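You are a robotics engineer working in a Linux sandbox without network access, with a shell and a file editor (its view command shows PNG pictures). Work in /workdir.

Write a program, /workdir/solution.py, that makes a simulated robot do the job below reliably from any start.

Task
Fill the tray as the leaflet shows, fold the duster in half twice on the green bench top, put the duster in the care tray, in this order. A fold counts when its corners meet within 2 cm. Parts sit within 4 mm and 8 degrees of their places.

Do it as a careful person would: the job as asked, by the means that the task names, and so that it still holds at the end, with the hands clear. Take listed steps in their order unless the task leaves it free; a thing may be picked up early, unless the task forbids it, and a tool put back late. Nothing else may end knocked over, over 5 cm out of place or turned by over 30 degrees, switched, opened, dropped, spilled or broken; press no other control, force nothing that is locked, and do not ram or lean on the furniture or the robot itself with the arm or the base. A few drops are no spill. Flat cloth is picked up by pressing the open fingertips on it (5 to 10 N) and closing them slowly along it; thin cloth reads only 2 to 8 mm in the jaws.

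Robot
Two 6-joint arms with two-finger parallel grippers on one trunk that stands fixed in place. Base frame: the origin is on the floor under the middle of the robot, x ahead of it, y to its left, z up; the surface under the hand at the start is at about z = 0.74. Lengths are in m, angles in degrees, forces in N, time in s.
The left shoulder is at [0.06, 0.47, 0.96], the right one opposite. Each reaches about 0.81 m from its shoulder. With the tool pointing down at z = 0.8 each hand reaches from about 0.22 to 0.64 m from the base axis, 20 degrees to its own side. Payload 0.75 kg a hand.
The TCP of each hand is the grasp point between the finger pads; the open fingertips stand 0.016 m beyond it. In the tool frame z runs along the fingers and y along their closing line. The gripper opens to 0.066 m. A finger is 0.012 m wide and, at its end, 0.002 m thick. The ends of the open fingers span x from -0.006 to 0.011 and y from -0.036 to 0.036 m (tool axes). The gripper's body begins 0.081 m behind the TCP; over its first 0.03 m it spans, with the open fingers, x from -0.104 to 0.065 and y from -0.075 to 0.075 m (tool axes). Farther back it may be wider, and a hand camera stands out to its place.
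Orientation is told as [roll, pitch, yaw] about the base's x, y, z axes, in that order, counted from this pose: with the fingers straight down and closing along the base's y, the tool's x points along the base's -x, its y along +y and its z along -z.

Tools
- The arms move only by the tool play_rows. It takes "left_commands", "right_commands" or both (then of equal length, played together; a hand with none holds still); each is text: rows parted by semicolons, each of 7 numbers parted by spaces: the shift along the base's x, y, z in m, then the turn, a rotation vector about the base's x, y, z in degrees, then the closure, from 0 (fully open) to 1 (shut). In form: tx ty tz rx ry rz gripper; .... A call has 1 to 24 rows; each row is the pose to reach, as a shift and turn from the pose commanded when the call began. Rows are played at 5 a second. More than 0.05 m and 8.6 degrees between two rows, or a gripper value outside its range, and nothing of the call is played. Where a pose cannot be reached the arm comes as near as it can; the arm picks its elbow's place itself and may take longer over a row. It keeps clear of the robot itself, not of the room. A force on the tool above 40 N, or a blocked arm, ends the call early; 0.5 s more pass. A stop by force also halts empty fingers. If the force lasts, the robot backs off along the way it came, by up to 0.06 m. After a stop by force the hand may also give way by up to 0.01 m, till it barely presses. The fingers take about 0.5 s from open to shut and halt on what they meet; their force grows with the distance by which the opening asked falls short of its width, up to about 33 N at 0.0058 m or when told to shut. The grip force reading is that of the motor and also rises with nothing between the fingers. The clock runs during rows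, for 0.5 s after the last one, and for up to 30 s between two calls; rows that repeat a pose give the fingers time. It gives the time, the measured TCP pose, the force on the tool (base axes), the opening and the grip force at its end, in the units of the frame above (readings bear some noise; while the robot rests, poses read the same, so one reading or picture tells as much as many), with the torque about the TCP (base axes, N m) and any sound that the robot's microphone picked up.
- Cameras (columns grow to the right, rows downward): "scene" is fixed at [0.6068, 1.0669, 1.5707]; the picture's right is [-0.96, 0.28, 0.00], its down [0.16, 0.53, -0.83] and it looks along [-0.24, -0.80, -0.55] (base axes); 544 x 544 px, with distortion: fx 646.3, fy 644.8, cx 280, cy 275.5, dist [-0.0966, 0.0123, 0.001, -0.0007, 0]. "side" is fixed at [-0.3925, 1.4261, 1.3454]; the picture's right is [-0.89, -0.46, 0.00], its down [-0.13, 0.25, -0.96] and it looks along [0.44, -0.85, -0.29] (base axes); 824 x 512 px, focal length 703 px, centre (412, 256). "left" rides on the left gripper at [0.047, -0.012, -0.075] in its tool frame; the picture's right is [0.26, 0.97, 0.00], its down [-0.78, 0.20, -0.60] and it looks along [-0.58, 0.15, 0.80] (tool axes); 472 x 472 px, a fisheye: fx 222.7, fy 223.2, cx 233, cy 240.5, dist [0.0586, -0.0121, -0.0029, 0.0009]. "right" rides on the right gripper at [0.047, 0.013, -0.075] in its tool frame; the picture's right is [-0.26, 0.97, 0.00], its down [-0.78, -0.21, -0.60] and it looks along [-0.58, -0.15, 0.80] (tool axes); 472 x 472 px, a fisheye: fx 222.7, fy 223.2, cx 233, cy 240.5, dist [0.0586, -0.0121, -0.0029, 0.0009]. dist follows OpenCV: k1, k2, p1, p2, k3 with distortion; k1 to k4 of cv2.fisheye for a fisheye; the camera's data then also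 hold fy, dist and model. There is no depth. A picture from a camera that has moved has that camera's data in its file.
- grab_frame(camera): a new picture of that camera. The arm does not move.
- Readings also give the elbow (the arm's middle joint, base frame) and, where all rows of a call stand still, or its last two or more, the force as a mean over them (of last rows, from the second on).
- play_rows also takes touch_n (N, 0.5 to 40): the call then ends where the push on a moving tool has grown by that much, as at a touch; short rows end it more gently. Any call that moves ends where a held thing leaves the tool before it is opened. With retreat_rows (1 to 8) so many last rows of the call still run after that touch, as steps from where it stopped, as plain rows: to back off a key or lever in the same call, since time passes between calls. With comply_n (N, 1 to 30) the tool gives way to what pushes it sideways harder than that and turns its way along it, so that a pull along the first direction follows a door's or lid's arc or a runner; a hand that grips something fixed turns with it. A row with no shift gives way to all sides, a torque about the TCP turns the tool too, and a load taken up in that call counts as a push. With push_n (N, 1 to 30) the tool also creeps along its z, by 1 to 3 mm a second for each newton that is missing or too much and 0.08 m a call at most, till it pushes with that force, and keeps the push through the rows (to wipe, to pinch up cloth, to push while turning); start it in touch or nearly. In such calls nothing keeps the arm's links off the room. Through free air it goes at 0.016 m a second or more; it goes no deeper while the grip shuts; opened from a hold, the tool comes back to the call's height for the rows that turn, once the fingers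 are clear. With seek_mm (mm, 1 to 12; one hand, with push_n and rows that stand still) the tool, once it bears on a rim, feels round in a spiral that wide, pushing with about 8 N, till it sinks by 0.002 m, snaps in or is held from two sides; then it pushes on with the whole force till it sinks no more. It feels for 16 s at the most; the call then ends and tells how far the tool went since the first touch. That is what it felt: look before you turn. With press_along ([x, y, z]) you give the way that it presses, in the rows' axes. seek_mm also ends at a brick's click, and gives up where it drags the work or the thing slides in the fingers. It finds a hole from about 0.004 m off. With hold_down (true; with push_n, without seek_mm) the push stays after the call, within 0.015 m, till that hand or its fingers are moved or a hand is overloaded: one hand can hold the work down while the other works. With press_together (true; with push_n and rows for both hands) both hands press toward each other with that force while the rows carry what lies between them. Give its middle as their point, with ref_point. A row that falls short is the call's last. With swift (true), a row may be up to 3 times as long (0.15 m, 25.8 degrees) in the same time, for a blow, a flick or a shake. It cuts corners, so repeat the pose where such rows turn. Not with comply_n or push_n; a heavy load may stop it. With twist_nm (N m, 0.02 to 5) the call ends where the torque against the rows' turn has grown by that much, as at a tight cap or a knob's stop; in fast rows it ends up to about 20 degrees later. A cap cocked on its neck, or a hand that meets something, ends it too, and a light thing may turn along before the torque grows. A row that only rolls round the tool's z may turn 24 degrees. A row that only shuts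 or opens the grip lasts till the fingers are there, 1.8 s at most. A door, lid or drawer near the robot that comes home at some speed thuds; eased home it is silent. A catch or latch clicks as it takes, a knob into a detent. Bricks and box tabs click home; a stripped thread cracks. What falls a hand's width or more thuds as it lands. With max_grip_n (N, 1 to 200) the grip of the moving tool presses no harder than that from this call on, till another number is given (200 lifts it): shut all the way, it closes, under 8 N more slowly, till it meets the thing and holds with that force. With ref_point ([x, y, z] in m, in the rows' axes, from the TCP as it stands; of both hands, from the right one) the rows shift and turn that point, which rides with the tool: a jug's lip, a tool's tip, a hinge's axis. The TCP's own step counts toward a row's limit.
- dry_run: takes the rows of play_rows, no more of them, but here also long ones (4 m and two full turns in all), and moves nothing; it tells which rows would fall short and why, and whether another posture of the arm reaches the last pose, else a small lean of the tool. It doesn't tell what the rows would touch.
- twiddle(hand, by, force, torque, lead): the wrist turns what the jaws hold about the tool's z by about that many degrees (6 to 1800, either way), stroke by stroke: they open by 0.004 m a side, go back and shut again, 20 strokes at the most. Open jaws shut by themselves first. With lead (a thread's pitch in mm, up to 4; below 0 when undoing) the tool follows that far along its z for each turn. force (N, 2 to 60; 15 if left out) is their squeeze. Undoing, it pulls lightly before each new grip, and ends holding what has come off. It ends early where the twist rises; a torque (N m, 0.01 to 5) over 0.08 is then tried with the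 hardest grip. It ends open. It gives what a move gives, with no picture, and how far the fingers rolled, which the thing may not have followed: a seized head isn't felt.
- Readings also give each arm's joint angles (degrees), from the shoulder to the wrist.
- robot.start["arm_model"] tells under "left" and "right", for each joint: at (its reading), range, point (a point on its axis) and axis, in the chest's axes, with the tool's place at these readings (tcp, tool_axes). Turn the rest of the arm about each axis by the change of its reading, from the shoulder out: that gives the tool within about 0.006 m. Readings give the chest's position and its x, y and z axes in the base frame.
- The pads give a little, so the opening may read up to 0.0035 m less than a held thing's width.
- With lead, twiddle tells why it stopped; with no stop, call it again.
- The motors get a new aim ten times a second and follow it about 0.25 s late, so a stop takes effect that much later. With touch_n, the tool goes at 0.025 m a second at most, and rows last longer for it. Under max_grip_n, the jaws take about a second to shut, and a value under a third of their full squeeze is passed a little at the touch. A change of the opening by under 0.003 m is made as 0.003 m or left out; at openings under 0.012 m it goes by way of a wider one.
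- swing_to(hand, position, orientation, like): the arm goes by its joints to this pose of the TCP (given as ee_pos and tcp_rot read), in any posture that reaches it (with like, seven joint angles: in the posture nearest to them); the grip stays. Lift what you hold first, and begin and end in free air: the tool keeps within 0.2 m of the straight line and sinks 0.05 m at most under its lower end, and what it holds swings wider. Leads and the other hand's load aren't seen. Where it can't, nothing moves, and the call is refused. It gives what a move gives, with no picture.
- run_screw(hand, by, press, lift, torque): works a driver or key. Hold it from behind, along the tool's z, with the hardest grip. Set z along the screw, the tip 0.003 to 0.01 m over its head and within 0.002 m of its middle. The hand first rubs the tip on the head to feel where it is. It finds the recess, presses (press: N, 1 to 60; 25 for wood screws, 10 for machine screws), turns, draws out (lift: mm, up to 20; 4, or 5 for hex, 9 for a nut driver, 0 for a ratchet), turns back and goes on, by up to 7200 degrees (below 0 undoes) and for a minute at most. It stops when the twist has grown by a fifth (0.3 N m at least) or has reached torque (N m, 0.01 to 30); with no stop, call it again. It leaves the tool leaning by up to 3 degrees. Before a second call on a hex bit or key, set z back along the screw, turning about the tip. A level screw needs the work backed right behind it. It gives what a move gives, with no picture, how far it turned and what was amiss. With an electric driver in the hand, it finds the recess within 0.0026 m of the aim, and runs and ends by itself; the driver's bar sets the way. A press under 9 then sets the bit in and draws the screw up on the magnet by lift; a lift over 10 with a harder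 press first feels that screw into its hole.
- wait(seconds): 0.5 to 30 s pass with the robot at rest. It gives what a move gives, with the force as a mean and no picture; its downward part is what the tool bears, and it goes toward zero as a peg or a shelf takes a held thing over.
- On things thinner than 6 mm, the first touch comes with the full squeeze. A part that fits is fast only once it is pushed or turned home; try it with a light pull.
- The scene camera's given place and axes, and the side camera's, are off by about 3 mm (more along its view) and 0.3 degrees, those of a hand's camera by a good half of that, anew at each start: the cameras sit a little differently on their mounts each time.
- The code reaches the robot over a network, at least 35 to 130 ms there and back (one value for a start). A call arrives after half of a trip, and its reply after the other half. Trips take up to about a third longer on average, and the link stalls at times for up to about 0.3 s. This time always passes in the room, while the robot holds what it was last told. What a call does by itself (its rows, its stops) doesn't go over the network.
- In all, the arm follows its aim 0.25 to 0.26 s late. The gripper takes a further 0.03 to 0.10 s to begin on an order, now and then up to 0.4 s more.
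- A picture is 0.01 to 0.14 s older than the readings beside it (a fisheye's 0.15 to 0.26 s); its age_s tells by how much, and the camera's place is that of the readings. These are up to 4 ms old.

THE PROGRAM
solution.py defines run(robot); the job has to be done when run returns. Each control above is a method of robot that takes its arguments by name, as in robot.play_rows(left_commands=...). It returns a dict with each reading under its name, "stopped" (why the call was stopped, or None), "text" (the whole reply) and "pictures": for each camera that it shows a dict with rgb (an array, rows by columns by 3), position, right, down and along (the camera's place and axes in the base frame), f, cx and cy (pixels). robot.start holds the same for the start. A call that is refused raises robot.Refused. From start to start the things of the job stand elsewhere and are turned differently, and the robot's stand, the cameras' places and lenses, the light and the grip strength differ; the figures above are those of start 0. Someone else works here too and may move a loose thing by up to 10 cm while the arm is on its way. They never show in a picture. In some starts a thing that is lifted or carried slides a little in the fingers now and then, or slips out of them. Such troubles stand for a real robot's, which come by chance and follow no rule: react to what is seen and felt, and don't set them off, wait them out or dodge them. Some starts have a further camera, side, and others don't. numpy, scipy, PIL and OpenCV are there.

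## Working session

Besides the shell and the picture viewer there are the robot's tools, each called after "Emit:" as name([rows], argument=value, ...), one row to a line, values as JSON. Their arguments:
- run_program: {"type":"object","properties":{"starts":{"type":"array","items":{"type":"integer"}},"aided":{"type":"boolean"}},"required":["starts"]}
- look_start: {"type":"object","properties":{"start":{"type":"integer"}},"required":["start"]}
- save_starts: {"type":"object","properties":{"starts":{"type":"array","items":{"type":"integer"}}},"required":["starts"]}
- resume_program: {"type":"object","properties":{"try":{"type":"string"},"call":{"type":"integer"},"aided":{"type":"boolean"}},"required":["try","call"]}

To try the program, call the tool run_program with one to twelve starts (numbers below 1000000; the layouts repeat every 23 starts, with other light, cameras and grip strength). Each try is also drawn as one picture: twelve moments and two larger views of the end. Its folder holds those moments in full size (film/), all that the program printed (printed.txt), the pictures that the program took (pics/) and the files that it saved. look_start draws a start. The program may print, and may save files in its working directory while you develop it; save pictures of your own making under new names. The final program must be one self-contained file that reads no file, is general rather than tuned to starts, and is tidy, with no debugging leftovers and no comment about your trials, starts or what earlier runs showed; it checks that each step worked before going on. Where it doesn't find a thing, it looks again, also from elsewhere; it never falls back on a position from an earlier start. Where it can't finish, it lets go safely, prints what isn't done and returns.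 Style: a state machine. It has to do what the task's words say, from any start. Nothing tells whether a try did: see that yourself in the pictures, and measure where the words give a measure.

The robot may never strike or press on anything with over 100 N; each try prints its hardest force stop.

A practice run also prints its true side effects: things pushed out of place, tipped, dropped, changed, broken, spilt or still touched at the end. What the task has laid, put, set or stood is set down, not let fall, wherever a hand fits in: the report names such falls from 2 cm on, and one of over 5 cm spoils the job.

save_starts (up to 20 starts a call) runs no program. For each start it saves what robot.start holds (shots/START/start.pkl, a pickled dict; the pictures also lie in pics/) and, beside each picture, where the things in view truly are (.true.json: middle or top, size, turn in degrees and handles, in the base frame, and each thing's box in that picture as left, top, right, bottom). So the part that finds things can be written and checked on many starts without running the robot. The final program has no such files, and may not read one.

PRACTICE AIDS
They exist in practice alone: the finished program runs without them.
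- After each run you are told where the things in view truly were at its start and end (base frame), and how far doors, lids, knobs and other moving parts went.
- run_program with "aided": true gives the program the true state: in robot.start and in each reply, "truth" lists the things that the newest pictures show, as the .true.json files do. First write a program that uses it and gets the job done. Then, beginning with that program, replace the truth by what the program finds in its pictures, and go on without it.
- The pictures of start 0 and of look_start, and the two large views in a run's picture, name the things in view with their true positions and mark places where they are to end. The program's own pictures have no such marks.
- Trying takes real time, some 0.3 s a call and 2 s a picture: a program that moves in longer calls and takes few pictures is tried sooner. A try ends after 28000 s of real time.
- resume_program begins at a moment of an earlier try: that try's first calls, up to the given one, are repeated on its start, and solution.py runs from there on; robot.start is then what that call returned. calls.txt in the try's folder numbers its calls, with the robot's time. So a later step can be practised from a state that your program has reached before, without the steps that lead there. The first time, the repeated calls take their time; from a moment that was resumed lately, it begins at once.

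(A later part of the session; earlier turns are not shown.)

```bash
cd /workdir; cat src/s2_body.py src/s3b_outline.py
```

```text
# ---------------------------------------------------------------- pictures

def sample(image, pixels):
    if not pixels.size:
        return np.zeros(pixels.shape[:-1] + image.shape[2:], image.dtype)
    flat = np.asarray(pixels, np.float32).reshape(len(pixels), -1, 2)
    return cv2.remap(image, flat, None, cv2.INTER_LINEAR).reshape(pixels.shape[:-1] + image.shape[2:])


class Fit:
    """A thing's pose as a picture shows it. root and rest are the picture's evidence: |root @ step - rest| is least."""

    def __init__(self, shape, frame, root, rest, found, share):
        self.shape, self.frame, self.root, self.rest, self.found, self.share = shape, frame, root, rest, found, share
        self.rate = 0.0

    @property
    def pos(self):
        return self.frame[:3, 3]

    def good(self, share=0.55, found=20):
        return self.share >= share and self.found >= found


class Picture:
    """A fisheye picture of a hand camera. Its frame has x to the right, y down and z along the view."""

    def __init__(self, shot, arm):
        self.rgb = shot["rgb"].astype(np.float32)
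        self.focal = np.array([shot["f"], shot["fy"]])
        self.middle = np.array([shot["cx"], shot["cy"]])
        self.bend = np.array(shot["dist"], float)
        axes = Rotation.from_matrix(np.array([shot["right"], shot["down"], shot["along"]]).T).as_matrix()
        self.mount = shifted(inverse(arm.reading) @ pose(shot["position"], axes), arm.camera_shift)
        self.arm, self.reading, self.joints, self.width = arm, arm.reading, arm.joints, arm.width
        self.place(arm.pose)
        self.tones = self.colour_tones()
        self.maps = {}
        self.open = np.zeros(self.rgb.shape[:2], np.uint8)
        cv2.circle(self.open, tuple(self.middle.astype(int)), int(1.15 * self.focal[0]), 1, -1)
        self.open[int(0.88 * len(self.open)):] = self.open[:3] = self.open[:, :3] = self.open[:, -3:] = 0
        self.whole = self.open.copy()
        fingers = Fingers(self.width)
        for points in fingers.both(fingers.WEDGE) + fingers.both(fingers.KNUCKLE):
            self.hide(apply(self.hand, points))
        self.clear = self.open.copy()

    def colour_tones(self):
        logs = np.log(cv2.GaussianBlur(self.rgb, (0, 0), 0.8) + 8)
        tones = np.dstack([logs[..., 0] - logs[..., 1], logs[..., 2] - logs[..., 1], logs[..., 1]])
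        few = tones[::4, ::4].reshape(-1, 3)
        green = few[(few[:, 0] < -0.1) & (few[:, 1] < 0.03) & (few[:, 1] > -0.35) & (few[:, 2] > 4.2)]
        if len(green) > 1500 or (self.arm.bench_tone is None and len(green)):
            self.arm.bench_tone = np.r_[np.median(green[:, :2], axis=0), np.percentile(green[:, 2], 70)].astype(np.float32)
        return tones if self.arm.bench_tone is None else tones - self.arm.bench_tone

    def like(self, colour):
        if colour not in self.maps:
            self.maps[colour] = likeness(self.tones, colour)
        return self.maps[colour]

    def place(self, hand):
        """Takes the picture as made with the TCP at this pose."""
        self.hand = hand
        self.frame = hand @ self.mount
        self.pos = self.frame[:3, 3]

    def stretch(self, angle):
        return np.polyval(np.r_[self.bend[::-1], 1.0], angle * angle)

    def pixels(self, points):
        q = (np.asarray(points) - self.pos) @ self.frame[:3, :3]
        side = np.hypot(q[..., 0], q[..., 1]) + 1e-12
        angle = np.minimum(np.arctan2(side, q[..., 2]), 1.6)
        return q[..., :2] * (angle * self.stretch(angle) / side)[..., None] * self.focal + self.middle

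    def rays(self, pixels):
        m = (np.asarray(pixels, float) - self.middle) / self.focal
        angle = radius = np.linalg.norm(m, axis=-1) + 1e-12
        for _ in range(5):
            angle = radius / self.stretch(angle)
        q = np.concatenate([m * (np.sin(angle) / radius)[..., None], np.cos(angle)[..., None]], axis=-1)
        return q @ self.frame[:3, :3].T

    def ground(self, pixels, height=0.0):
        """Where these pixels' rays are so high above the bench."""
        rays = self.rays(pixels)
        return self.pos + rays * ((BENCH_Z + height - self.pos[2]) / np.minimum(rays[..., 2], -0.05))[..., None]

    def hide(self, points):
        """Leaves out of account what the convex hull of these points covers."""
        way = unit(points - self.pos)
        view = unit(way.mean(axis=0))
        side = unit(np.cross(view, self.frame[:3, 0] + [0, 0, 0.1]))
        flat = way @ np.array([side, np.cross(view, side)]).T / np.maximum(way @ view, 0.05)[:, None]
        hull = points[cv2.convexHull(flat.astype(np.float32), returnPoints=False)[:, 0]]
        outline = hull[:, None] + (np.roll(hull, -1, axis=0) - hull)[:, None] * np.linspace(0, 1, 8)[:, None]
        outline = [self.pixels(outline.reshape(-1, 3)).round().astype(np.int32)]
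        cv2.fillPoly(self.open, outline, 0)
        cv2.polylines(self.open, outline, True, 0, 5)

    def sees(self, points):
        return sample(self.open, self.pixels(np.atleast_2d(points))) > 0

    def match(self, edges, reach, mask):
        """Looks for each edge within reach (px) of where it should be: its pixel, its normal and whether it is there."""
        pixels = self.pixels(edges.points)
        tangent = unit(self.pixels(edges.points + 1e-4 * edges.tangents) - pixels)
        normal = tangent[:, ::-1] * [1, -1]
        normal *= np.sign(((self.pixels(edges.points + 1e-4 * edges.across) - pixels) * normal).sum(1))[:, None]
        steps = np.arange(-reach - 3.5, reach + 3.6, 0.5)
        line = pixels[:, None] + steps[:, None] * normal[:, None]
        profile = sum(sample(self.rgb, line + side * tangent[:, None]) for side in (-1, 0, 1)) / 3
        change = np.linalg.norm(profile[:, 7:-3] - profile[:, 3:-7], axis=2)
        tones, clear, steps = sample(self.tones, line), sample(mask, line) > 0, steps[5:-5]
        before, after = tones[:, :-10], tones[:, 10:]
        known = (edges.after != ANY)[:, None]
        fitting = likeness(before, edges.before[:, None]) * np.where(
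            known, likeness(after, edges.after[:, None]), 1 - 0.8 * likeness(after, edges.before[:, None]))
        peak = (change >= np.roll(change, 1, axis=1)) & (change >= np.roll(change, -1, axis=1))
        score = np.minimum(change, 20 + 0.2 * change) * (0.15 + fitting) * peak * clear[:, 5:-5] * np.exp(-0.5 * (steps / reach) ** 2)
        best = score[:, 2:-2].argmax(axis=1) + 2
        rows, near = np.arange(len(best))[:, None], best[:, None] + np.arange(-2, 3)
        weight = change[rows, near] - change[rows, near].min(axis=1, keepdims=True) + 1e-6
        shift = (weight * steps[near]).sum(axis=1) / weight.sum(axis=1)
        return pixels + shift[:, None] * normal, normal, score[rows[:, 0], best] > 3.5

    def fit(self, shape, guess, spread, reaches=(4, 3, 2), mask=None):
        """Lays the shape's edges on the picture's. spread: how far off the guess may be, in its own axes."""
        mask = self.open if mask is None else mask
        frame, spread = guess, np.array(spread, float)
        prior = np.kron(np.eye(2), guess[:3, :3].T) / spread[:, None]
        for reach in reaches:
            edges = shape.edges(apply(inverse(frame), self.pos))
            edges = edges.only(sample(mask, self.pixels(apply(frame, edges.points))) > 0)
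            if len(edges.points) < 10:
                break
            targets, normals, there = self.match(edges.moved(frame), reach, mask)
            if there.sum() < 8:
                break
            own, targets, normals = edges.points[there], targets[there], normals[there]
            for _ in range(3):
                points = apply(frame, own)
                moved = self.pixels(points + 1e-5 * np.vstack([np.zeros(3), np.eye(3)])[:, None])
                miss = ((targets - moved[0]) * normals).sum(axis=1)
                slope = ((moved[1:] - moved[0]) * normals).sum(axis=2).T / 1e-5
                slope = np.hstack([slope, np.radians(np.cross(points - frame[:3, 3], slope))])
                weight = 1 / np.sqrt(1 + (3 * miss / reach) ** 2) / (0.12 * np.sqrt(len(miss)))
                step = np.linalg.lstsq(np.vstack([slope * weight[:, None], prior]),
                                       np.r_[miss * weight, prior @ offset(frame, guess)], rcond=None)[0]
                frame, miss = nudged(frame, step), miss - slope @ step
        else:
            basis, root = np.linalg.qr(slope * weight[:, None])
            found = int((np.abs(miss) < 1.0).sum())
            return Fit(shape, frame, root, basis.T @ (miss * weight), found, found / len(there))
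        return Fit(shape, guess, np.zeros((6, 6)), np.zeros(6), 0, 0.0)

    def camera_shift(self):
        """How far the camera sits off its stated place, as the open fingers show it; None if they don't."""
        fit = self.fit(Fingers(self.width), self.hand, [0.003] * 3 + [0.01] * 3, (10, 6, 3, 2), self.whole)
        return self.arm.camera_shift - apply(inverse(self.hand), fit.pos) if fit.good(0.75) else None

    def rate(self, shape, frame, shifts, margin):
        """How well the colours on both sides of its edges suit the shape at each of these shifts."""
        edges = shape.edges(apply(inverse(frame), self.pos)).moved(frame)
        edges = edges.only(slice(None, None, len(edges.points) // 60 + 1))
        across = unit(np.cross(edges.tangents, edges.points - self.pos))
        across *= margin * np.sign((across * edges.across).sum(axis=1))[:, None]
        first, second = (self.pixels(edges.points + side * across + shifts[:, None]) for side in (-1, 1))
        before, after = sample(self.tones, first), sample(self.tones, second)
        beyond = np.maximum(likeness(after, COLOUR["bench"]), 0.5 - 0.5 * likeness(after, edges.before))
        suits = likeness(before, edges.before) * np.where(edges.after == ANY, beyond, likeness(after, edges.after))
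        clear = (sample(self.open, first) > 0) & (sample(self.open, second) > 0)
        return (suits * clear).sum(axis=1) / (0.75 * clear.sum(axis=1) + 0.25 * len(across))

    def fit_part(self, part, guess, slack):
        fit = self.fit(part, guess, slack)
        fit.rate = self.rate(part, fit.frame, np.zeros((1, 3)), max(0.0015, 2 * dist(fit.pos, self.pos) / self.focal[0]))[0]
        return fit

    def search(self, part, stances, where, slack):
        """All parts of a kind that the picture shows, best first.

        stances: the poses to try, at x = y = 0; where: tells for points on the bench whether to look there."""
        rows, columns = np.nonzero(((self.like(part.key_colour) > 0.4) & (self.open > 0))[::2, ::2])
        candidates = []
        for stance in stances:
            key = apply(stance, UP * part.key_height)
            seeds = self.ground(np.c_[columns, rows] * 2, key[2] - BENCH_Z)[:, :2] - key[:2]
            seeds = seeds[where(seeds)]
            tiles = np.floor(seeds / 0.05)
            for tile in np.unique(tiles, axis=0):
                some = seeds[(tiles == tile).all(axis=1)]
                low, high = some.min(axis=0) - 0.008, some.max(axis=0) + 0.008
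                frame = shifted(stance, np.r_[(low + high) / 2, 0])
                margin = max(0.002, 2 * dist(frame[:3, 3], self.pos) / self.focal[0])
                grid = np.stack(np.meshgrid(*(np.arange(-h, h, margin) for h in (high - low) / 2), [0.0]), axis=-1).reshape(-1, 3)
                rates = self.rate(part, frame, grid, margin)
                candidates.append((rates.max(), shifted(frame, grid[rates.argmax()])))
        fits = []
        for rate, frame in sorted(candidates, key=lambda c: -c[0])[:8]:
            middle = apply(frame, UP * part.height / 2)
            if rate > 0.7 * part.least and all(dist(middle, apply(f.frame, UP * part.height / 2)) > 1.8 * part.radius for f in fits):
                fit = self.fit_part(part, frame, slack)
                if fit.good(0.45) and fit.rate > part.least:
                    fits.append(fit)
        return sorted(fits, key=lambda f: -f.rate * f.share)

    def scan(self, shape, frames, reach, step):
        """The best rated pose of a large shape, among these frames shifted by up to reach in x and y."""
        grid = np.stack(np.meshgrid(*(np.arange(-r, r + 1e-6, step) for r in reach), [0.0]), axis=-1).reshape(-1, 3)
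        rates = np.array([self.rate(shape, frame, grid, step) for frame in frames])
        which, where = np.unravel_index(rates.argmax(), rates.shape)
        return shifted(frames[which], grid[where])

    def fit_tray(self, guess):
        """The tray, if it is at the guess or was only pushed a little."""
        fit = self.fit(TRAY, guess, [0.005, 0.005, 0.0015, 0.5, 0.5, 2], (8, 5, 3, 2))
        if not fit.good(0.75, 35):
            rough = self.scan(TRAY, [nudged(guess, np.r_[np.zeros(5), yaw]) for yaw in (-3, 0, 3)], (0.024, 0.024), 0.003)
            fit = self.fit(TRAY, rough, [0.005, 0.005, 0.003, 1, 1, 2], (8, 5, 3, 2))
        return fit if fit.good(0.7, 35) else None

    def find_tray(self):
        rows, columns = np.nonzero(((self.like(COLOUR["wood"]) > 0.5) & (self.open > 0))[::4, ::4])
        spots = self.ground(np.c_[columns, rows] * 4, 0.01)
        spots = spots[(spots[:, 0] > 0.25) & (spots[:, 0] < 0.62) & (np.abs(spots[:, 1] - self.pos[1]) < 0.4)]
        if len(spots) < 60:
            return None
        frames = [pose(at(np.median(spots, axis=0)), turn(UP * yaw)) for yaw in range(-24, 25, 6)]
        rough = self.scan(TRAY, frames, (0.14, 0.14), 0.014)
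        rough = self.scan(TRAY, [nudged(rough, np.r_[np.zeros(5), yaw]) for yaw in (-4, -2, 0, 2, 4)], (0.018, 0.018), 0.006)
        fit = self.fit(TRAY, rough, [0.01, 0.01, 0.01, 4, 4, 3], (10, 8, 6, 4, 3, 2))
        return fit if fit.good(0.6, 50) else None

    def find_bench_edge(self):
        frames = [pose(at((0.25, self.pos[1])), turn(UP * yaw)) for yaw in range(-12, 13, 2)]
        fit = self.fit(BENCH, self.scan(BENCH, frames, (0.12, 0), 0.005), [0.01, 1e-4, 1e-4, 0.01, 0.01, 3], (6, 4, 2))
        return fit if fit.good(0.6, 30) else None


# ---------------------------------------------------------------- calibration

class Mark:
    """A thing at rest on the bench."""

    def __init__(self, shape, frame):
        self.shape = shape
        self.frame = pose(at(frame[:3, 3]), turn(UP * heading(frame[:3, 0])))
        self.first = self.frame
        self.quality = 0.0

    @property
    def pos(self):
        return self.frame[:3, 3]


class Atlas:
    """Fits the arms' models and the things' places together, so that all pictures of resting things agree."""

    JITTER = np.array([0.0007] * 3 + [0.15] * 3)     # what the arms' models leave unexplained
    GATE = 30

    def __init__(self, arms):
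        self.arms = arms
        self.terms = len(Arm.SPREAD)
        self.marks, self.views = [], []
        self.doubt = np.diag(np.tile(Arm.SPREAD, 2) ** 2)

    def hand(self, view):
        correction, slope = view["arm"].correction(view["joints"])
        return correction @ view["reading"], slope

    def evidence(self, view, sightings):
        """For each sighting: its misses, and their slopes by all unknowns and by the hand's pose."""
        hand, by_terms = self.hand(view)
        camera = hand @ view["mount"]
        first = self.terms * self.arms.index(view["arm"])
        for mark, seen, root, rest in sightings:
            seen, root = camera @ seen, root @ np.kron(np.eye(2), camera[:3, :3].T)
            by_hand = -root.copy()
            by_hand[:, 3:] -= root[:, :3] @ np.radians(np.cross(np.eye(3), seen[:3, 3] - hand[:3, 3])).T
            slope = np.zeros((6, len(self.doubt)))
            slope[:, first:first + self.terms] = by_hand @ by_terms
            place = 2 * self.terms + 3 * self.marks.index(mark)
            slope[:, place:place + 3] = root[:, [0, 1, 5]]
            yield root @ offset(seen, mark.frame) - rest, slope, by_hand * self.JITTER

    def solve(self, rounds):
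        for _ in range(rounds):
            loose = [[0.1, 0.1, 0.01 if isinstance(mark.shape, Round) else 10] for mark in self.marks]
            spread = np.concatenate([Arm.SPREAD] * 2 + loose)
            state = np.concatenate([arm.errors for arm in self.arms] + [offset(m.first, m.frame)[[0, 1, 5]] for m in self.marks])
            normal, pull = np.diag(1 / spread ** 2), -state / spread ** 2
            for view in self.views:
                if view["sightings"]:
                    miss, slope, jitter = (np.concatenate(c) for c in zip(*self.evidence(view, view["sightings"])))
                    weight = np.linalg.inv(np.diag(np.repeat(view["distrust"], 6)) + jitter @ jitter.T)
                    normal, pull = normal + slope.T @ weight @ slope, pull - slope.T @ weight @ miss
                    view["last"] = miss, slope, weight
            self.doubt = np.linalg.inv(normal)
            step = self.doubt @ pull
            for view in self.views:
                if view["sightings"]:
                    miss, slope, weight = view["last"]
                    left = (weight @ (miss + slope @ step)).reshape(-1, 6) * np.array(view["distrust"])[:, None]
                    view["distrust"] = list(1 + (left ** 2).sum(axis=1) / 6)
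            for i, arm in enumerate(self.arms):
                arm.errors = arm.errors + step[i * self.terms:(i + 1) * self.terms]
            for mark, (x, y, yaw) in zip(self.marks, step[2 * self.terms:].reshape(-1, 3)):
                mark.frame = nudged(mark.frame, np.array([x, y, 0, 0, 0, yaw]))

    def surprise(self, view, sighting):
        miss, slope, jitter = next(self.evidence(view, [sighting]))
        return miss @ np.linalg.solve(np.eye(6) + jitter @ jitter.T + slope @ self.doubt @ slope.T, miss)

    def add(self, picture, fits, known):
        """Takes in a picture's fits and gives the mark of each: one of the known ones, or a new one.

        The picture and the fits are moved to where the models now put them."""
        view = dict(arm=picture.arm, joints=picture.joints, reading=picture.reading, mount=picture.mount, sightings=[], distrust=[])
        self.views.append(view)
        to_camera, axes = inverse(picture.frame), np.kron(np.eye(2), picture.frame[:3, :3])
        marks = {}
        for batch in ([f for f in fits if f.shape is not STICK], [f for f in fits if f.shape is STICK]):
            for fit in batch:
                seen = (to_camera @ fit.frame, fit.root @ axes, fit.rest)
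                rated = [(self.surprise(view, (m, *seen)), m) for m in known if m.shape is fit.shape and m not in marks.values()]
                surprise, mark = min(rated, key=lambda r: r[0], default=(np.inf, None))
                if surprise > self.GATE:
                    mark = Mark(fit.shape, self.hand(view)[0] @ picture.mount @ seen[0])
                    self.marks.append(mark)
                    self.doubt = np.pad(self.doubt, (0, 3))
                mark.quality, marks[fit] = max(mark.quality, fit.rate * fit.share), mark
                view["sightings"].append((mark, *seen))
                view["distrust"].append(1.0)
            if batch:
                self.solve(3 if len(self.views) < 12 else 1)
        picture.place(self.hand(view)[0])
        for fit in fits:
            fit.frame = picture.frame @ to_camera @ fit.frame
        return [marks[fit] for fit in fits]


# ---------------------------------------------------------------- motion

class Body:
    """Moves both arms. All poses are true ones, as far as the arms' models know them."""

    def __init__(self, robot):
        self.robot = robot
        self.left, self.right = Arm("left", robot.start), Arm("right", robot.start)
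        self.arms = (self.left, self.right)

    def call(self, control, **arguments):
        try:
            reply = getattr(self.robot, control)(**arguments)
        except self.robot.Refused as refusal:
            raise Setback(f"{control} was refused: {refusal}")
        if "left_ee_pos" in reply:
            for arm in self.arms:
                arm.read(reply)
        return reply

    def picture(self, arm):
        return Picture(self.call("grab_frame", camera=arm.side)["pictures"][arm.side], arm)

    def play(self, rows, **options):
        """Plays rows of (read pose, opening) for each arm; tells why they ended early, if they did."""
        origin = {arm: arm.reading for arm in rows}
        for first in range(0, len(next(iter(rows.values()))), 24):
            commands = {}
            for arm, steps in rows.items():
                steps = steps[first:first + 24]
                numbers = [np.r_[offset(origin[arm], frame), np.clip(1 - width / FULL_OPEN, 0, 1)] for frame, width in steps]
                commands[arm.side + "_commands"] = ";".join(" ".join(f"{x:.5f}" for x in row) for row in numbers)
                origin[arm], arm.aim_width = steps[-1]
            reply = self.call("play_rows", **commands, **options)
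            short = [f"{key}: {why}" for key, why in reply.items() if "out of reach" in key]
            if reply["stopped"] or short:
                return reply["stopped"] or short[0]
        return None

    def move(self, paths, step=0.04, swing=8.0, rest=0, **options):
        """Takes each arm through its waypoints, all in step. A waypoint is a pose, or a pose and an opening."""
        legs = {}
        for arm, waypoints in paths.items():
            joints, width, legs[arm] = arm.joints, arm.aim_width, [(arm.reading, arm.aim_width)]
            for waypoint in waypoints:
                target, width = waypoint if isinstance(waypoint, tuple) else (waypoint, width)
                frame, joints = arm.as_read(target, joints)
                legs[arm].append((frame, width))
        rows = {arm: [] for arm in paths}
        for i in range(len(next(iter(paths.values())))):
            steps = {arm: offset(legs[arm][i][0], legs[arm][i + 1][0]) for arm in paths}
            count = int(max(max(dist(s[:3], 0) / step, dist(s[3:], 0) / swing) for s in steps.values())) + 1
            for arm in paths:
                (frame, width), last_width = legs[arm][i], legs[arm][i + 1][1]
                for share in np.arange(1, count + 1) / count:
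                    rows[arm].append((nudged(frame, share * steps[arm]), width + share * (last_width - width)))
        return self.play({arm: steps + steps[-1:] * rest for arm, steps in rows.items()}, **options)

    def go(self, paths, **options):
        """A move that has to come to its end."""
        stop = self.move(paths, **options)
        if stop:
            raise Setback(stop)

    def shift(self, steps, **options):
        """Plays steps as they are, counted from the present command."""
        return self.play({arm: [(nudged(arm.reading, np.r_[step, 0, 0, 0][:6]), arm.aim_width) for step in rows]
                          for arm, rows in steps.items()}, **options)

    def grip(self, widths, rest=1, **options):
        return self.play({arm: [(arm.reading, width)] * (1 + rest) for arm, width in widths.items()}, **options)

    def travel(self, arm, target, width=FULL_OPEN, level=0.145):
        """Takes an empty hand up, across and down."""
        self.go({arm: [raised(arm.pose, level), (raised(target, level), width), target]}, rest=1)

    def park(self, arm):
        """Takes a hand out of the other one's way."""
        side = np.sign(arm.shoulder[1])
        place = tool(at((0.33, 0.47 * side), 0.24))
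        if dist(arm.pos, place[:3, 3]) > 0.05:
            self.travel(arm, place)

    def other(self, arm):
        return self.left if arm is self.right else self.right

    def can_reach(self, arm, target):
        step = offset(arm.reading, arm.as_read(target, arm.joints)[0])
        row = " ".join(f"{x:.5f}" for x in np.r_[step, 1 - arm.aim_width / FULL_OPEN])
        return "every row is in reach" in self.call("dry_run", **{arm.side + "_commands": row})

    def come_down(self, arm, target, within=0.0008, tries=6):
        """Comes to the target from above, and again till it is hit.

        Friction leaves the same rest each time if every joint comes from the same side."""
        out = along(arm.azimuth(arm.pos))
        aside = np.r_[0.006 * out + 0.006 * np.cross(UP, out), -2.5 * out + 3 * UP]
        for attempt in range(tries):
            miss = offset(arm.pose, target)
            if attempt and dist(miss[:2], 0) < within + 0.0001 * attempt and abs(miss[2]) < 0.0025:
                break
            miss = offset(arm.reading, arm.as_read(target, arm.joints)[0]) * (0.8 if attempt > 1 else 1)
            course = [(0.6, 0.024), (1, 0.036), (1, 0.036), (0.6, 0.03), (0.25, 0.024), (0, 0.018), (0, 0.012), (0, 0.008), (0, 0.004), (0, 0)]
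            first = max(1, int(np.ceil(max(dist(miss[:3], 0) / 0.02, dist(miss[3:], 0) / 4))))
            rows = [np.r_[0, 0, rise, 0, 0, 0] + aside * share + miss for share, rise in course]
            stop = self.shift({arm: [rows[0] * (i + 1) / first for i in range(first)] + rows[1:]})
            if stop:
                raise Setback(stop)


# ---------------------------------------------------------------- the duster as it lies

SIDE = 0.288                      # the duster's side


class Tip:
    """A point of the outline that may be one of the duster's corners."""

    def __init__(self, ring, index):
        around = np.roll(ring, -index, axis=0)
        self.pos = at(around[0])
        self.angles = [wrap(heading(around[-n] - around[0]) - heading(around[n] - around[0]) - 180) + 180 for n in (6, 12, 25)]
        self.inward = heading(unit(around[15] - around[0]) + unit(around[-15] - around[0]))
        self.bent = sum(from_line(side, side[0], side[-1]).max() for side in (around[3:30], around[-30:-3]))
        near, middle, _ = self.angles
        self.odds = np.exp(-(max(near - 105, 0) / 25) ** 2 - (max(middle - 97, 0) / 20) ** 2) / (1 + (self.bent / 0.012) ** 2)


class Outline:
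    """The duster's outline on the bench, put together from pictures."""

    STEP, FIRST = 0.002, np.array([0.14, -0.7])
    GRID = np.stack(np.meshgrid(np.arange(0.14, 0.82, STEP), np.arange(-0.7, 0.66, STEP), [BENCH_Z + 0.001]), axis=-1)[:, :, 0]

    def __init__(self, pictures):
        votes, weights = np.zeros(self.GRID.shape[:2]), np.full(self.GRID.shape[:2], 1e-9)
        for picture in pictures:
            pixels = picture.pixels(self.GRID)
            cloth = picture.like(COLOUR["cloth"])
            other = np.maximum(picture.like(COLOUR["bench"]), picture.like(COLOUR["wood"]))
            weight = sample(picture.open, pixels) * (0.3 / np.linalg.norm(self.GRID - picture.pos, axis=2)) ** 6
            votes, weights = votes + weight * sample(cloth - np.maximum(other, 0.25), pixels), weights + weight
        self.known = weights > 0.01
        mask = np.uint8((votes > 0) & self.known)
        contours, _ = cv2.findContours(cv2.morphologyEx(mask, cv2.MORPH_CLOSE, np.ones((3, 3))), cv2.RETR_EXTERNAL, cv2.CHAIN_APPROX_NONE)
        contour = max(contours, key=cv2.contourArea, default=np.zeros((1, 1, 2), np.int32))
        self.area = cv2.contourArea(contour) * self.STEP ** 2
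        self.found = self.area > 0.006
        if not self.found:
            return
        self.mask = cv2.drawContours(0 * mask, [contour], 0, 1, -1)
        self.middle = at(self.GRID[self.mask > 0].mean(axis=0))
        self.unseen = self.GRID[(cv2.dilate(self.mask, np.ones((5, 5))) > 0) & ~self.known]
        points = contour[:, 0] if cv2.contourArea(contour, True) > 0 else contour[::-1, 0]
        points = sum(np.roll(points, n, axis=0) for n in (-1, 0, 1)) / 3 * self.STEP + self.FIRST
        run = np.cumsum(np.linalg.norm(points - np.roll(points, 1, axis=0), axis=1))
        self.ring = np.stack([np.interp(np.arange(0, run[-1], self.STEP), run, c, period=run[-1]) for c in points.T], axis=1)

    def covers(self, point):
        column, row = np.round((np.asarray(point[:2]) - self.FIRST) / self.STEP).astype(int)
        return bool(self.mask[row, column])

    def tips(self):
        ahead, behind = (np.roll(self.ring, n, axis=0) - self.ring for n in (-8, 8))
        sharp = (unit(ahead) * unit(behind)).sum(axis=1) - 2 * (ahead[:, 0] * behind[:, 1] < ahead[:, 1] * behind[:, 0])
        peak = sharp >= np.max([np.roll(sharp, n) for n in range(-10, 11)], axis=0)
        return [Tip(self.ring, i) for i in np.flatnonzero(peak & (sharp > -0.87))]

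    def quad(self):
        """Four corners that span the outline, anticlockwise, and how far the outline strays from their sides."""
        corners = cv2.boxPoints(cv2.minAreaRect(self.ring.astype(np.float32))).astype(float)
        corners = corners[np.argsort([heading(c - self.middle[:2]) for c in corners])]
        for _ in range(3):
            away = np.array([from_line(self.ring, a, b) for a, b in zip(corners, np.roll(corners, -1, axis=0))])
            lines = []
            for i in range(4):
                own = self.ring[away.argmin(axis=0) == i]
                if len(own) < 10:
                    return np.array([at(c) for c in corners]), 1.0
                dx, dy, x, y = cv2.fitLine(own.astype(np.float32), cv2.DIST_L1, 0, 1e-4, 1e-3)[:, 0]
                lines.append(np.cross([x, y, 1], [x + dx, y + dy, 1]))
            meets = np.cross(np.roll(lines, 1, axis=0), lines)
            corners = meets[:, :2] / (meets[:, 2:] + 1e-12)
        return np.array([at(c) for c in corners]), float(away.min(axis=0).max())
```

```bash
cd /workdir; cat src/s3_site.py src/s4_parts.py
```

```text
# ---------------------------------------------------------------- the bench

class Load:
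    """A part in a hand: its frame is in the tool's, with y along the closing line."""

    def __init__(self, arm, part, frame):
        self.arm, self.part, self.frame = arm, part, frame

    @property
    def pose(self):
        return self.arm.pose @ self.frame

    @property
    def gripped(self):
        return self.arm.width > self.part.radius

    def hand_for(self, frame):
        return frame @ inverse(self.frame)


class Site:
    """What the hand cameras have shown of the bench."""

    CELLS = np.stack(np.meshgrid(np.arange(0.2, 0.8, 0.01), np.arange(-0.8, 0.66, 0.01)), axis=-1).reshape(-1, 2)
    CLOTH_HEIGHT = 0.065

    def __init__(self, body):
        self.body, self.atlas = body, Atlas(body.arms)
        self.bare = np.zeros(len(self.CELLS), bool)
        self.yellow = np.zeros(len(self.CELLS), bool)
        self.parts = []           # the marks of the parts that are still on the bench
        self.tray = self.edge = None
        self.tray_touched = False
        self.tray_seen = None     # the tray's frame in the last picture
        self.filled = 0           # how many of the leaflet's steps are done
        self.load = None

    def look(self, arm, hunt=False):
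        """Takes a picture and notes what it shows; gives it and the marks of the parts in it."""
        picture = self.body.picture(arm)
        if self.load and self.load.arm is arm:
            self.see_load(picture)
        tray = self.see_tray(picture, hunt)
        fits = self.see_parts(picture)
        edge = picture.find_bench_edge() if picture.pos[0] < 0.45 else None
        known = self.parts + [m for m in (self.edge, None if self.tray_touched else self.tray) if m]
        everything = fits + [fit for fit in (tray, edge) if fit]
        marks = dict(zip(everything, self.atlas.add(picture, everything, known)))
        self.tray_seen = tray and tray.frame
        if tray:
            self.tray, self.tray_touched = marks[tray], False
        if edge:
            self.edge = marks[edge]
        seen = [marks[fit] for fit in fits]
        self.parts = seen + [m for m in self.parts if m not in seen and not self.is_gone(m, picture, seen)]
        self.see_ground(picture)
        return picture, seen

    def see_load(self, picture):
        load = self.load
        guess = picture.hand @ load.frame
        fit = picture.fit(load.part, guess, [0.002, 0.0005, 0.002, 0.6, 2, 0.01], (5, 3, 2))
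        if not fit.good(0.7):
            slid = [nudged(guess, np.r_[-drop * UP, 0, 0, 0]) @ pose(UP * load.part.grip, turn([0, lean, 0])) @ pose(-UP * load.part.grip)
                    for drop in (0, 0.006, 0.012) for lean in (-16, -8, 0, 8, 16)]
            others = [picture.fit(load.part, frame, [0.004, 0.0005, 0.004, 0.6, 6, 0.01], (10, 7, 5, 3, 2)) for frame in slid]
            fit = max([fit] + others, key=lambda f: f.share)
        if fit.good():
            load.frame = inverse(picture.hand) @ fit.frame
        picture.hide(apply(picture.hand @ load.frame, load.part.hull()))

    def see_tray(self, picture, hunt):
        fit = None
        if self.tray and dist(self.tray.pos[:2], picture.pos[:2]) < 0.3:
            shown = picture.open.copy()
            for step in range(self.filled):
                picture.hide(apply(self.tray.frame @ TRAY.seat(step), TRAY.POCKETS[step][0].hull()))
            fit = picture.fit_tray(self.tray.frame)
            picture.open = shown
        return fit or (picture.find_tray() if hunt else None)

    def see_parts(self, picture):
        def where(points):
            near = np.linalg.norm(points - picture.pos[:2], axis=1) < min(0.3, 1.5 * (picture.pos[2] - BENCH_Z))
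            return near & (points[:, 0] > 0.2) & (points[:, 0] < 0.7) & (self.from_tray(points) > 0.005)

        wanted = [pocket[0] for pocket in TRAY.POCKETS[self.filled + bool(self.load):]]
        slack = [0.004, 0.004, 0.004, 3, 3, 0.01]
        found = [fit for part in PARTS if part in wanted for fit in picture.search(part, [pose(at((0, 0)))], where, slack)
                 if fit.good(0.65 if part is CORK else 0.6)]
        again = [picture.fit_part(m.shape, m.frame, slack) for m in self.parts if where(m.pos[None, :2])[0]]
        found = [fit for fit in found + [f for f in again if f.good(0.65) and f.rate > 0.35] if tilt(fit.frame) < 12]
        fits = []
        for fit in sorted(found, key=lambda f: -f.rate * f.share):
            apart = all(dist(fit.pos, f.pos) > 0.8 * (fit.shape.radius + f.shape.radius) for f in fits)
            if apart and sum(f.shape is fit.shape for f in fits) < wanted.count(fit.shape):
                fits.append(fit)
        return fits

    def is_gone(self, mark, picture, seen):
        if any(dist(mark.pos, m.pos) < mark.shape.radius + m.shape.radius + 0.005 for m in seen):
            return True
        axis = apply(mark.frame, UP * np.linspace(0.2, 0.9, 4)[:, None] * mark.shape.height)
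        green = sample(picture.like(COLOUR["bench"]), picture.pixels(axis)) > 0.6
        return dist(mark.pos[:2], picture.pos[:2]) < 0.2 and picture.sees(axis).all() and green.all()

    def see_ground(self, picture):
        for mark in self.parts:
            picture.hide(apply(mark.frame, mark.shape.hull()))
        points = np.c_[self.CELLS, np.full(len(self.CELLS), BENCH_Z)]
        slant = np.linalg.norm(self.CELLS - picture.pos[:2], axis=1) / (picture.pos[2] - BENCH_Z)
        shown, pixels = picture.sees(points), picture.pixels(points)
        bare, yellow = (sample(picture.like(COLOUR[name]), pixels) > 0.4 for name in ("bench", "cloth"))
        steep = shown & (slant < 0.7)
        self.bare[steep], self.yellow[steep] = bare[steep], yellow[steep]
        self.bare |= shown & bare & (slant < 1.5)
        self.yellow &= ~self.bare & (self.from_tray(self.CELLS) > 0.01)

    def from_tray(self, points):
        """How far these points (x, y) lie outside the tray."""
        if not self.tray:
            return np.ones(len(points))
        local = (points - self.tray.pos[:2]) @ self.tray.frame[:2, :2]
        return (np.abs(local) - TRAY.HALF).max(axis=1)

    def obstacles(self, but=None):
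        """Rows of x, y, radius and height."""
        parts = [[*m.pos[:2], m.shape.radius, m.shape.height] for m in self.parts if m is not but]
        cloth = [[*cell, -0.01, self.CLOTH_HEIGHT] for cell in self.CELLS[self.yellow]]
        tray = [[*cell, 0.005, TRAY.HEIGHT] for cell in self.CELLS[np.abs(self.from_tray(self.CELLS) + 0.005) < 0.006]]
        return np.array(parts + cloth + tray + [[9, 9, 0, 0]])


# ---------------------------------------------------------------- the states

class State(Enum):
    SURVEY = auto()
    CHOOSE = auto()
    SEARCH = auto()
    PICK = auto()
    RELAY = auto()
    INSERT = auto()
    CHECK = auto()
    SPREAD = auto()
    DRAG = auto()
    HANG = auto()
    FOLD = auto()
    DONE = auto()


class Filling:
    """Puts the parts into their pockets. Only the right hand reaches the tray, so the left one hands parts on by the bench."""

    # Where each hand looks from: x, y, height, yaw and lean.
    VIEWS = {"left": [(0.33, 0.42, 0.21, -15, 0), (0.52, 0.44, 0.21, 25, 10), (0.50, 0.24, 0.23, -45, 10),
                      (0.32, 0.25, 0.18, 15, -5), (0.33, 0.08, 0.21, -60, 0), (0.44, 0.03, 0.23, -20, 20)],
             "right": [(0.42, 0.0, 0.23, 25, 15), (0.33, -0.14, 0.19, 55, 0), (0.45, -0.27, 0.25, 0, 0), (0.38, -0.5, 0.25, -25, 0)]}

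    def __init__(self, body, site):
        self.body, self.site = body, site
        self.arm = self.mark = self.grasp = None
        self.direct = False       # whether the planned grasp suits the pocket
        self.searches = self.tries = 0

    @property
    def part(self):
        return TRAY.POCKETS[self.site.filled][0]

    def tour(self, arm, shift=(0, 0), turned=0):
        self.body.park(self.body.other(arm))
        for x, y, height, yaw, lean in self.VIEWS[arm.side]:
            self.body.move({arm: [raised(arm.pose, 0.145), (tool(at(np.add((x, y), shift), height), yaw + turned, lean), FULL_OPEN)]}, rest=1)
            yield

    def survey(self):
        """Finds the things, and with them how the hands truly stand."""
        body, site = self.body, self.site
        for arm in body.arms:
            for _ in self.tour(arm):
                if not arm.camera_shift.any():
                    shift = body.picture(arm).camera_shift()
                    arm.camera_shift = arm.camera_shift if shift is None else shift
                site.look(arm, hunt=arm is body.right and not site.tray and arm.pos[1] < -0.2)
        if not site.tray:
            raise Setback("the tray was not found")
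        for x, height, yaw in ((0.08, 0.15, 30), (-0.03, 0.2, -20)):
            body.travel(body.right, tool(apply(site.tray.frame, [x, 0, height]), yaw, 5))
            site.look(body.right, hunt=True)
        return State.CHOOSE

    def opening(self, part):
        return min(FULL_OPEN, 2 * part.radius + 0.026)

    def grasps(self, arm, pos, leans, but=None):
        """The grasps of the part at pos that are in reach, best first: the room round the fingers, and the pose."""
        obstacles = self.site.obstacles(but)
        obstacles = obstacles[np.linalg.norm(obstacles[:, :2] - pos[:2], axis=1) < 0.2]
        bulk, rated = Fingers(self.opening(self.part)).bulk(), []
        for rank, lean in enumerate(leans):
            for side in range(-75, 76, 15):
                yaw = arm.azimuth(pos) + side
                hand = tool(pos + UP * self.part.grip + 0.003 * along(yaw), yaw, lean)
                if arm.reaches(hand) and arm.reaches(shifted(hand, UP * 0.1)):
                    points = apply(hand, bulk)[:, None]
                    aside = np.linalg.norm(points[..., :2] - obstacles[:, :2], axis=2) - obstacles[:, 2]
                    room = np.maximum(aside, points[..., 2] - BENCH_Z - obstacles[:, 3]).min(initial=0.025)
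                    rated.append((room - 0.00006 * abs(side) - 0.003 * rank, room, hand))
        return [r[1:] for r in sorted(rated, key=lambda r: -r[0])]

    def pocket_lean(self):
        """The least lean with which the right hand reaches the pocket."""
        seat = self.site.tray.frame @ TRAY.seat(self.site.filled)
        hand = lambda lean: seat @ tool(UP * (self.part.grip + 0.05), 0, lean)
        return next((lean for lean in range(0, 35, 5) if self.body.right.reaches(hand(lean))), 35)

    def choose(self):
        """Picks the next part of the leaflet, a hand and a grasp."""
        body, site = self.body, self.site
        if site.filled == len(TRAY.POCKETS):
            return State.SPREAD
        marks = [m for m in site.parts if m.shape is self.part]
        if not marks:
            return State.SEARCH
        self.mark = mark = max(marks, key=lambda m: (min(m.quality, 0.5), -m.pos[1]))
        leans = (15, 25, 35, 45, 0, 55)
        options = [(min(room, 0.012) + bonus, arm, hand, bonus > 0)
                   for arm, choice, bonus in ((body.right, [self.pocket_lean()], 0.005), (body.left, leans, 0), (body.right, leans, -0.002))
                   for room, hand in self.grasps(arm, mark.pos, choice, mark)]
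        for _, self.arm, self.grasp, self.direct in sorted(options, key=lambda o: -o[0])[:25]:
            body.park(body.other(self.arm))
            if body.can_reach(self.arm, self.grasp):
                return State.PICK
        raise Setback(f"the {self.part.name} is out of reach")

    def search(self):
        """Looks the bench over again, each time from other places."""
        self.searches += 1
        sign = (-1) ** self.searches
        for arm in self.body.arms:
            for _ in self.tour(arm, (0.02 * sign, 0.04 * sign), 20 * sign):
                if any(m.shape is self.part for m in self.site.look(arm)[1]):
                    return State.CHOOSE
        raise Setback(f"the {self.part.name} was not found")

    def still_there(self, planned):
        """Looks whether the chosen part stands where the grasp was planned."""
        seen = [m for m in self.site.look(self.arm)[1] if m.shape is self.part and dist(m.pos, planned) < 0.012]
        if seen:
            self.mark = seen[0]
        return bool(seen)

    def pick(self):
        body, site, arm, part = self.body, self.site, self.arm, self.part
        planned, back = self.mark.pos, along(heading(self.grasp[:3, 1]) + 90)
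        body.travel(arm, shifted(self.grasp, UP * (part.height - part.grip + 0.08) + 0.01 * back))
        seen = self.still_there(planned)
        if seen or self.mark in site.parts:
            above = shifted(self.grasp, self.mark.pos - planned + UP * (part.height - part.grip + TIP + 0.012))
            body.go({arm: [(above, self.opening(part))]}, step=0.02, rest=1)
            seen = self.still_there(planned)
        if not seen:
            site.parts = [m for m in site.parts if m is not self.mark]
            body.go({arm: [raised(arm.pose, 0.17)]}, rest=1)
            site.look(arm)
            return State.CHOOSE
        grasp = shifted(self.grasp, self.mark.pos - planned)
        body.come_down(arm, shifted(grasp, UP * (part.height - part.grip + TIP + 0.005)), within=0.002, tries=3)
        if not body.move({arm: [shifted(grasp, UP * 0.008)]}, step=0.005, touch_n=6):
            body.move({arm: [shifted(grasp, UP * 0.001)]}, step=0.004, touch_n=6)
        if dist(arm.pos, grasp[:3, 3]) > 0.007:
            raise Setback(f"the fingers met something at the {part.name}")
        body.grip({arm: 0}, rest=3)
        site.parts.remove(self.mark)
        frame = inverse(arm.pose) @ pose(self.mark.pos, turn(UP * (heading(grasp[:3, 1]) - 90)))
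        frame[1, 3] = 0
        site.load = Load(arm, part, frame)
        if abs(arm.width - 2 * part.radius + 0.001) > 0.005:
            raise Setback(f"the fingers missed the {part.name}")
        self.carry([shifted(site.load.pose, UP * 0.035)], step=0.015)
        site.look(arm)
        return State.INSERT if self.direct else State.RELAY

    def carry(self, frames, **options):
        """Takes the held part through these poses."""
        load = self.site.load
        self.body.go({load.arm: [load.hand_for(frame) for frame in frames]}, rest=1, **options)
        if not load.gripped:
            raise Setback(f"the {load.part.name} slipped out of the fingers")

    def carry_over(self, frames):
        """Carries the part to these poses in turn, just clear of all that stands in the way."""
        load, obstacles = self.site.load, self.site.obstacles()
        frames = [pose(load.pose[:3, 3], turn(UP * heading(load.pose[:3, 0])))] + frames
        aside = np.min([from_line(obstacles[:, :2], a[:2, 3], b[:2, 3]) for a, b in zip(frames, frames[1:])], axis=0) - obstacles[:, 2]
        reach = load.part.radius + 0.025 + 0.6 * np.maximum(obstacles[:, 3] - 0.03, 0)
        level = obstacles[aside < reach, 3].max(initial=0.005) + 0.03
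        self.carry([raised(frame, level) for frame in frames], step=0.03)

    def free_spot(self):
        """A pose for the held part on the bare bench, where both its hand and the right one reach it."""
        site, load, right = self.site, self.site.load, self.body.right
        x, y = site.CELLS.T
        spots = site.CELLS[site.bare & (x > 0.275) & (x < 0.5) & (y > -0.35) & (y < 0.2)]
        taken = np.vstack([site.obstacles()[:, :3], np.c_[site.CELLS, 0 * x][~site.bare & (x < 0.6) & (np.abs(y + 0.07) < 0.36)]])
        room = (np.linalg.norm(spots[:, None] - taken[:, :2], axis=2) - taken[:, 2]).min(axis=1) - load.part.radius
        score = np.minimum(room, 0.06) - 0.05 * np.linalg.norm(spots - load.pose[:2, 3], axis=1)
        lean = self.pocket_lean()
        for i in np.argsort(-score):
            spot = at(spots[i])
            frame = pose(spot, turn(UP * load.arm.azimuth(spot)))
            onward = tool(spot + UP * (load.part.grip + 0.1), right.azimuth(spot), lean)
            if room[i] > 0.01 and right.stretch(onward) < right.LONGEST - 0.012 and load.arm.reaches(load.hand_for(raised(frame, 0.11))):
                return frame
        raise Setback("there is no free spot on the bench")

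    def relay(self):
        """Stands the held part where the right hand can take it on."""
        site, load = self.site, self.site.load
        for _ in range(3):
            spot = self.free_spot()
            self.carry_over([spot])
            site.look(load.arm)
            if from_line(site.obstacles()[:, :2], spot[:2, 3], spot[:2, 3]).min() > load.part.radius + 0.02:
                break
        self.set_down(spot)
        site.look(load.arm)
        return State.CHOOSE

    def set_down(self, spot):
        body, site, load = self.body, self.site, self.site.load
        self.carry([shifted(spot, UP * 0.03), shifted(spot, UP * 0.012)], step=0.015)
        for _ in range(3):
            body.move({load.arm: [load.hand_for(shifted(spot, -UP * 0.008))]}, step=0.004, touch_n=4)
            if load.pose[2, 3] < BENCH_Z + 0.004:
                break
        self.let_go(self.opening(load.part))

    def let_go(self, width):
        body, load = self.body, self.site.load
        body.grip({load.arm: width}, rest=2)
        self.site.load = None
        rise = load.part.height - load.part.grip + TIP + 0.03
        body.shift({load.arm: [UP * h for h in np.linspace(0, rise, 7)[1:]]})
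        body.go({load.arm: [(raised(load.arm.pose, 0.145), FULL_OPEN)]}, rest=1)

    def seat(self):
        """Looks for the tray, from higher up if need be, and gives the pose of the part in its pocket."""
        site = self.site
        site.look(self.body.right)
        if site.tray_seen is not None:
            return site.tray_seen @ TRAY.seat(site.filled)
        for back in (0.08, 0.16):
            self.carry([raised(site.load.pose, 0.12), pose(apply(site.tray.frame, [0.11 - back, 0, 0.18]))])
            site.look(self.body.right, hunt=True)
            if site.tray_seen is not None:
                return None
        raise Setback("the tray is not in sight")

    def insert(self):
        body, site, load = self.body, self.site, self.site.load
        arm = load.arm
        hover = shifted(site.tray.frame @ TRAY.seat(site.filled), UP * 0.05)
        if dist(load.pose[:2, 3], hover[:2, 3]) > 0.02:
            self.carry_over([shifted(hover, -0.09 * site.tray.frame[:3, 0])])
        self.carry([hover], step=0.02)
        for attempt in range(4):
            seat = self.seat()
            if seat is None or dist(seat[:2, 3], load.pose[:2, 3]) > 0.02:
                return State.INSERT
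            if attempt and dist(apply(inverse(seat), load.pose[:3, 3])[:2], 0) < 0.0007 + 0.0002 * attempt:
                break
            body.come_down(arm, load.hand_for(seat @ pose(UP * (TRAY.DEPTH + 0.004))))
        site.tray_touched = True
        rest = lambda: apply(inverse(seat), load.pose[:3, 3])[2]
        body.shift({arm: [-seat[:3, 2] * depth for depth in np.arange(0.004, rest() + 0.009, 0.004)]}, touch_n=5)
        self.tries += 1
        if rest() > 0.0075 and load.gripped and self.tries % 3 == 0:
            body.grip({arm: 0}, rest=3, push_n=8, seek_mm=3)
        if rest() > 0.0075 or not load.gripped:
            body.shift({arm: [UP * 0.015, UP * 0.03, UP * 0.04]})
            raise Setback(f"the {load.part.name} did not go into its pocket")
        self.tries = 0
        self.let_go(min(FULL_OPEN, 2 * load.part.radius + 0.0105))
        return State.CHECK

    def is_seated(self, picture, step):
        seat = self.site.tray_seen @ TRAY.seat(step)
        fit = picture.fit(Sunk(TRAY.POCKETS[step][0]), seat, [0.002, 0.002, 0.004, 3, 3, 0.01], (5, 3, 2), picture.clear)
        miss = inverse(seat) @ fit.frame
        return fit.good(0.5, 15) and dist(miss[:3, 3], 0) < 0.004 and tilt(miss) < 6

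    def check(self):
        """Looks whether the part stands in its pocket."""
        site, arm = self.site, self.body.right
        place = TRAY.POCKETS[site.filled][1]
        site.filled += 1
        for back, aside, yaw in ((0.035, 0, 0), (0.06, -0.03, 25), (0.02, 0.03, -25)):
            self.body.travel(arm, site.tray.frame @ tool([place[0] - back, place[1] + aside, 0.135], yaw, 10), level=0.13)
            picture, _ = site.look(arm, hunt=True)
            if site.tray_seen is not None and self.is_seated(picture, site.filled - 1):
                return State.CHOOSE
        site.filled -= 1
        raise Setback(f"the {self.part.name} does not stand in its pocket")

    def recover(self):
        """After a setback: goes on with a part that is still held, or clears the hands and looks again."""
        body, site, load = self.body, self.site, self.site.load
        if load and load.gripped and abs(load.arm.width - 2 * load.part.radius) < 0.006:
            body.move({load.arm: [load.hand_for(raised(load.pose, 0.055))]}, step=0.02)
            return State.INSERT if self.direct else State.RELAY
        site.load = None
        for arm in body.arms:
            if load and load.gripped:
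                body.grip({arm: FULL_OPEN}, rest=2)
            body.move({arm: [raised(arm.pose, 0.17), (raised(arm.pose, 0.17), FULL_OPEN)]}, step=0.025, rest=1)
        site.look(self.arm or body.left)
        return State.CHOOSE if site.tray else State.SURVEY
```

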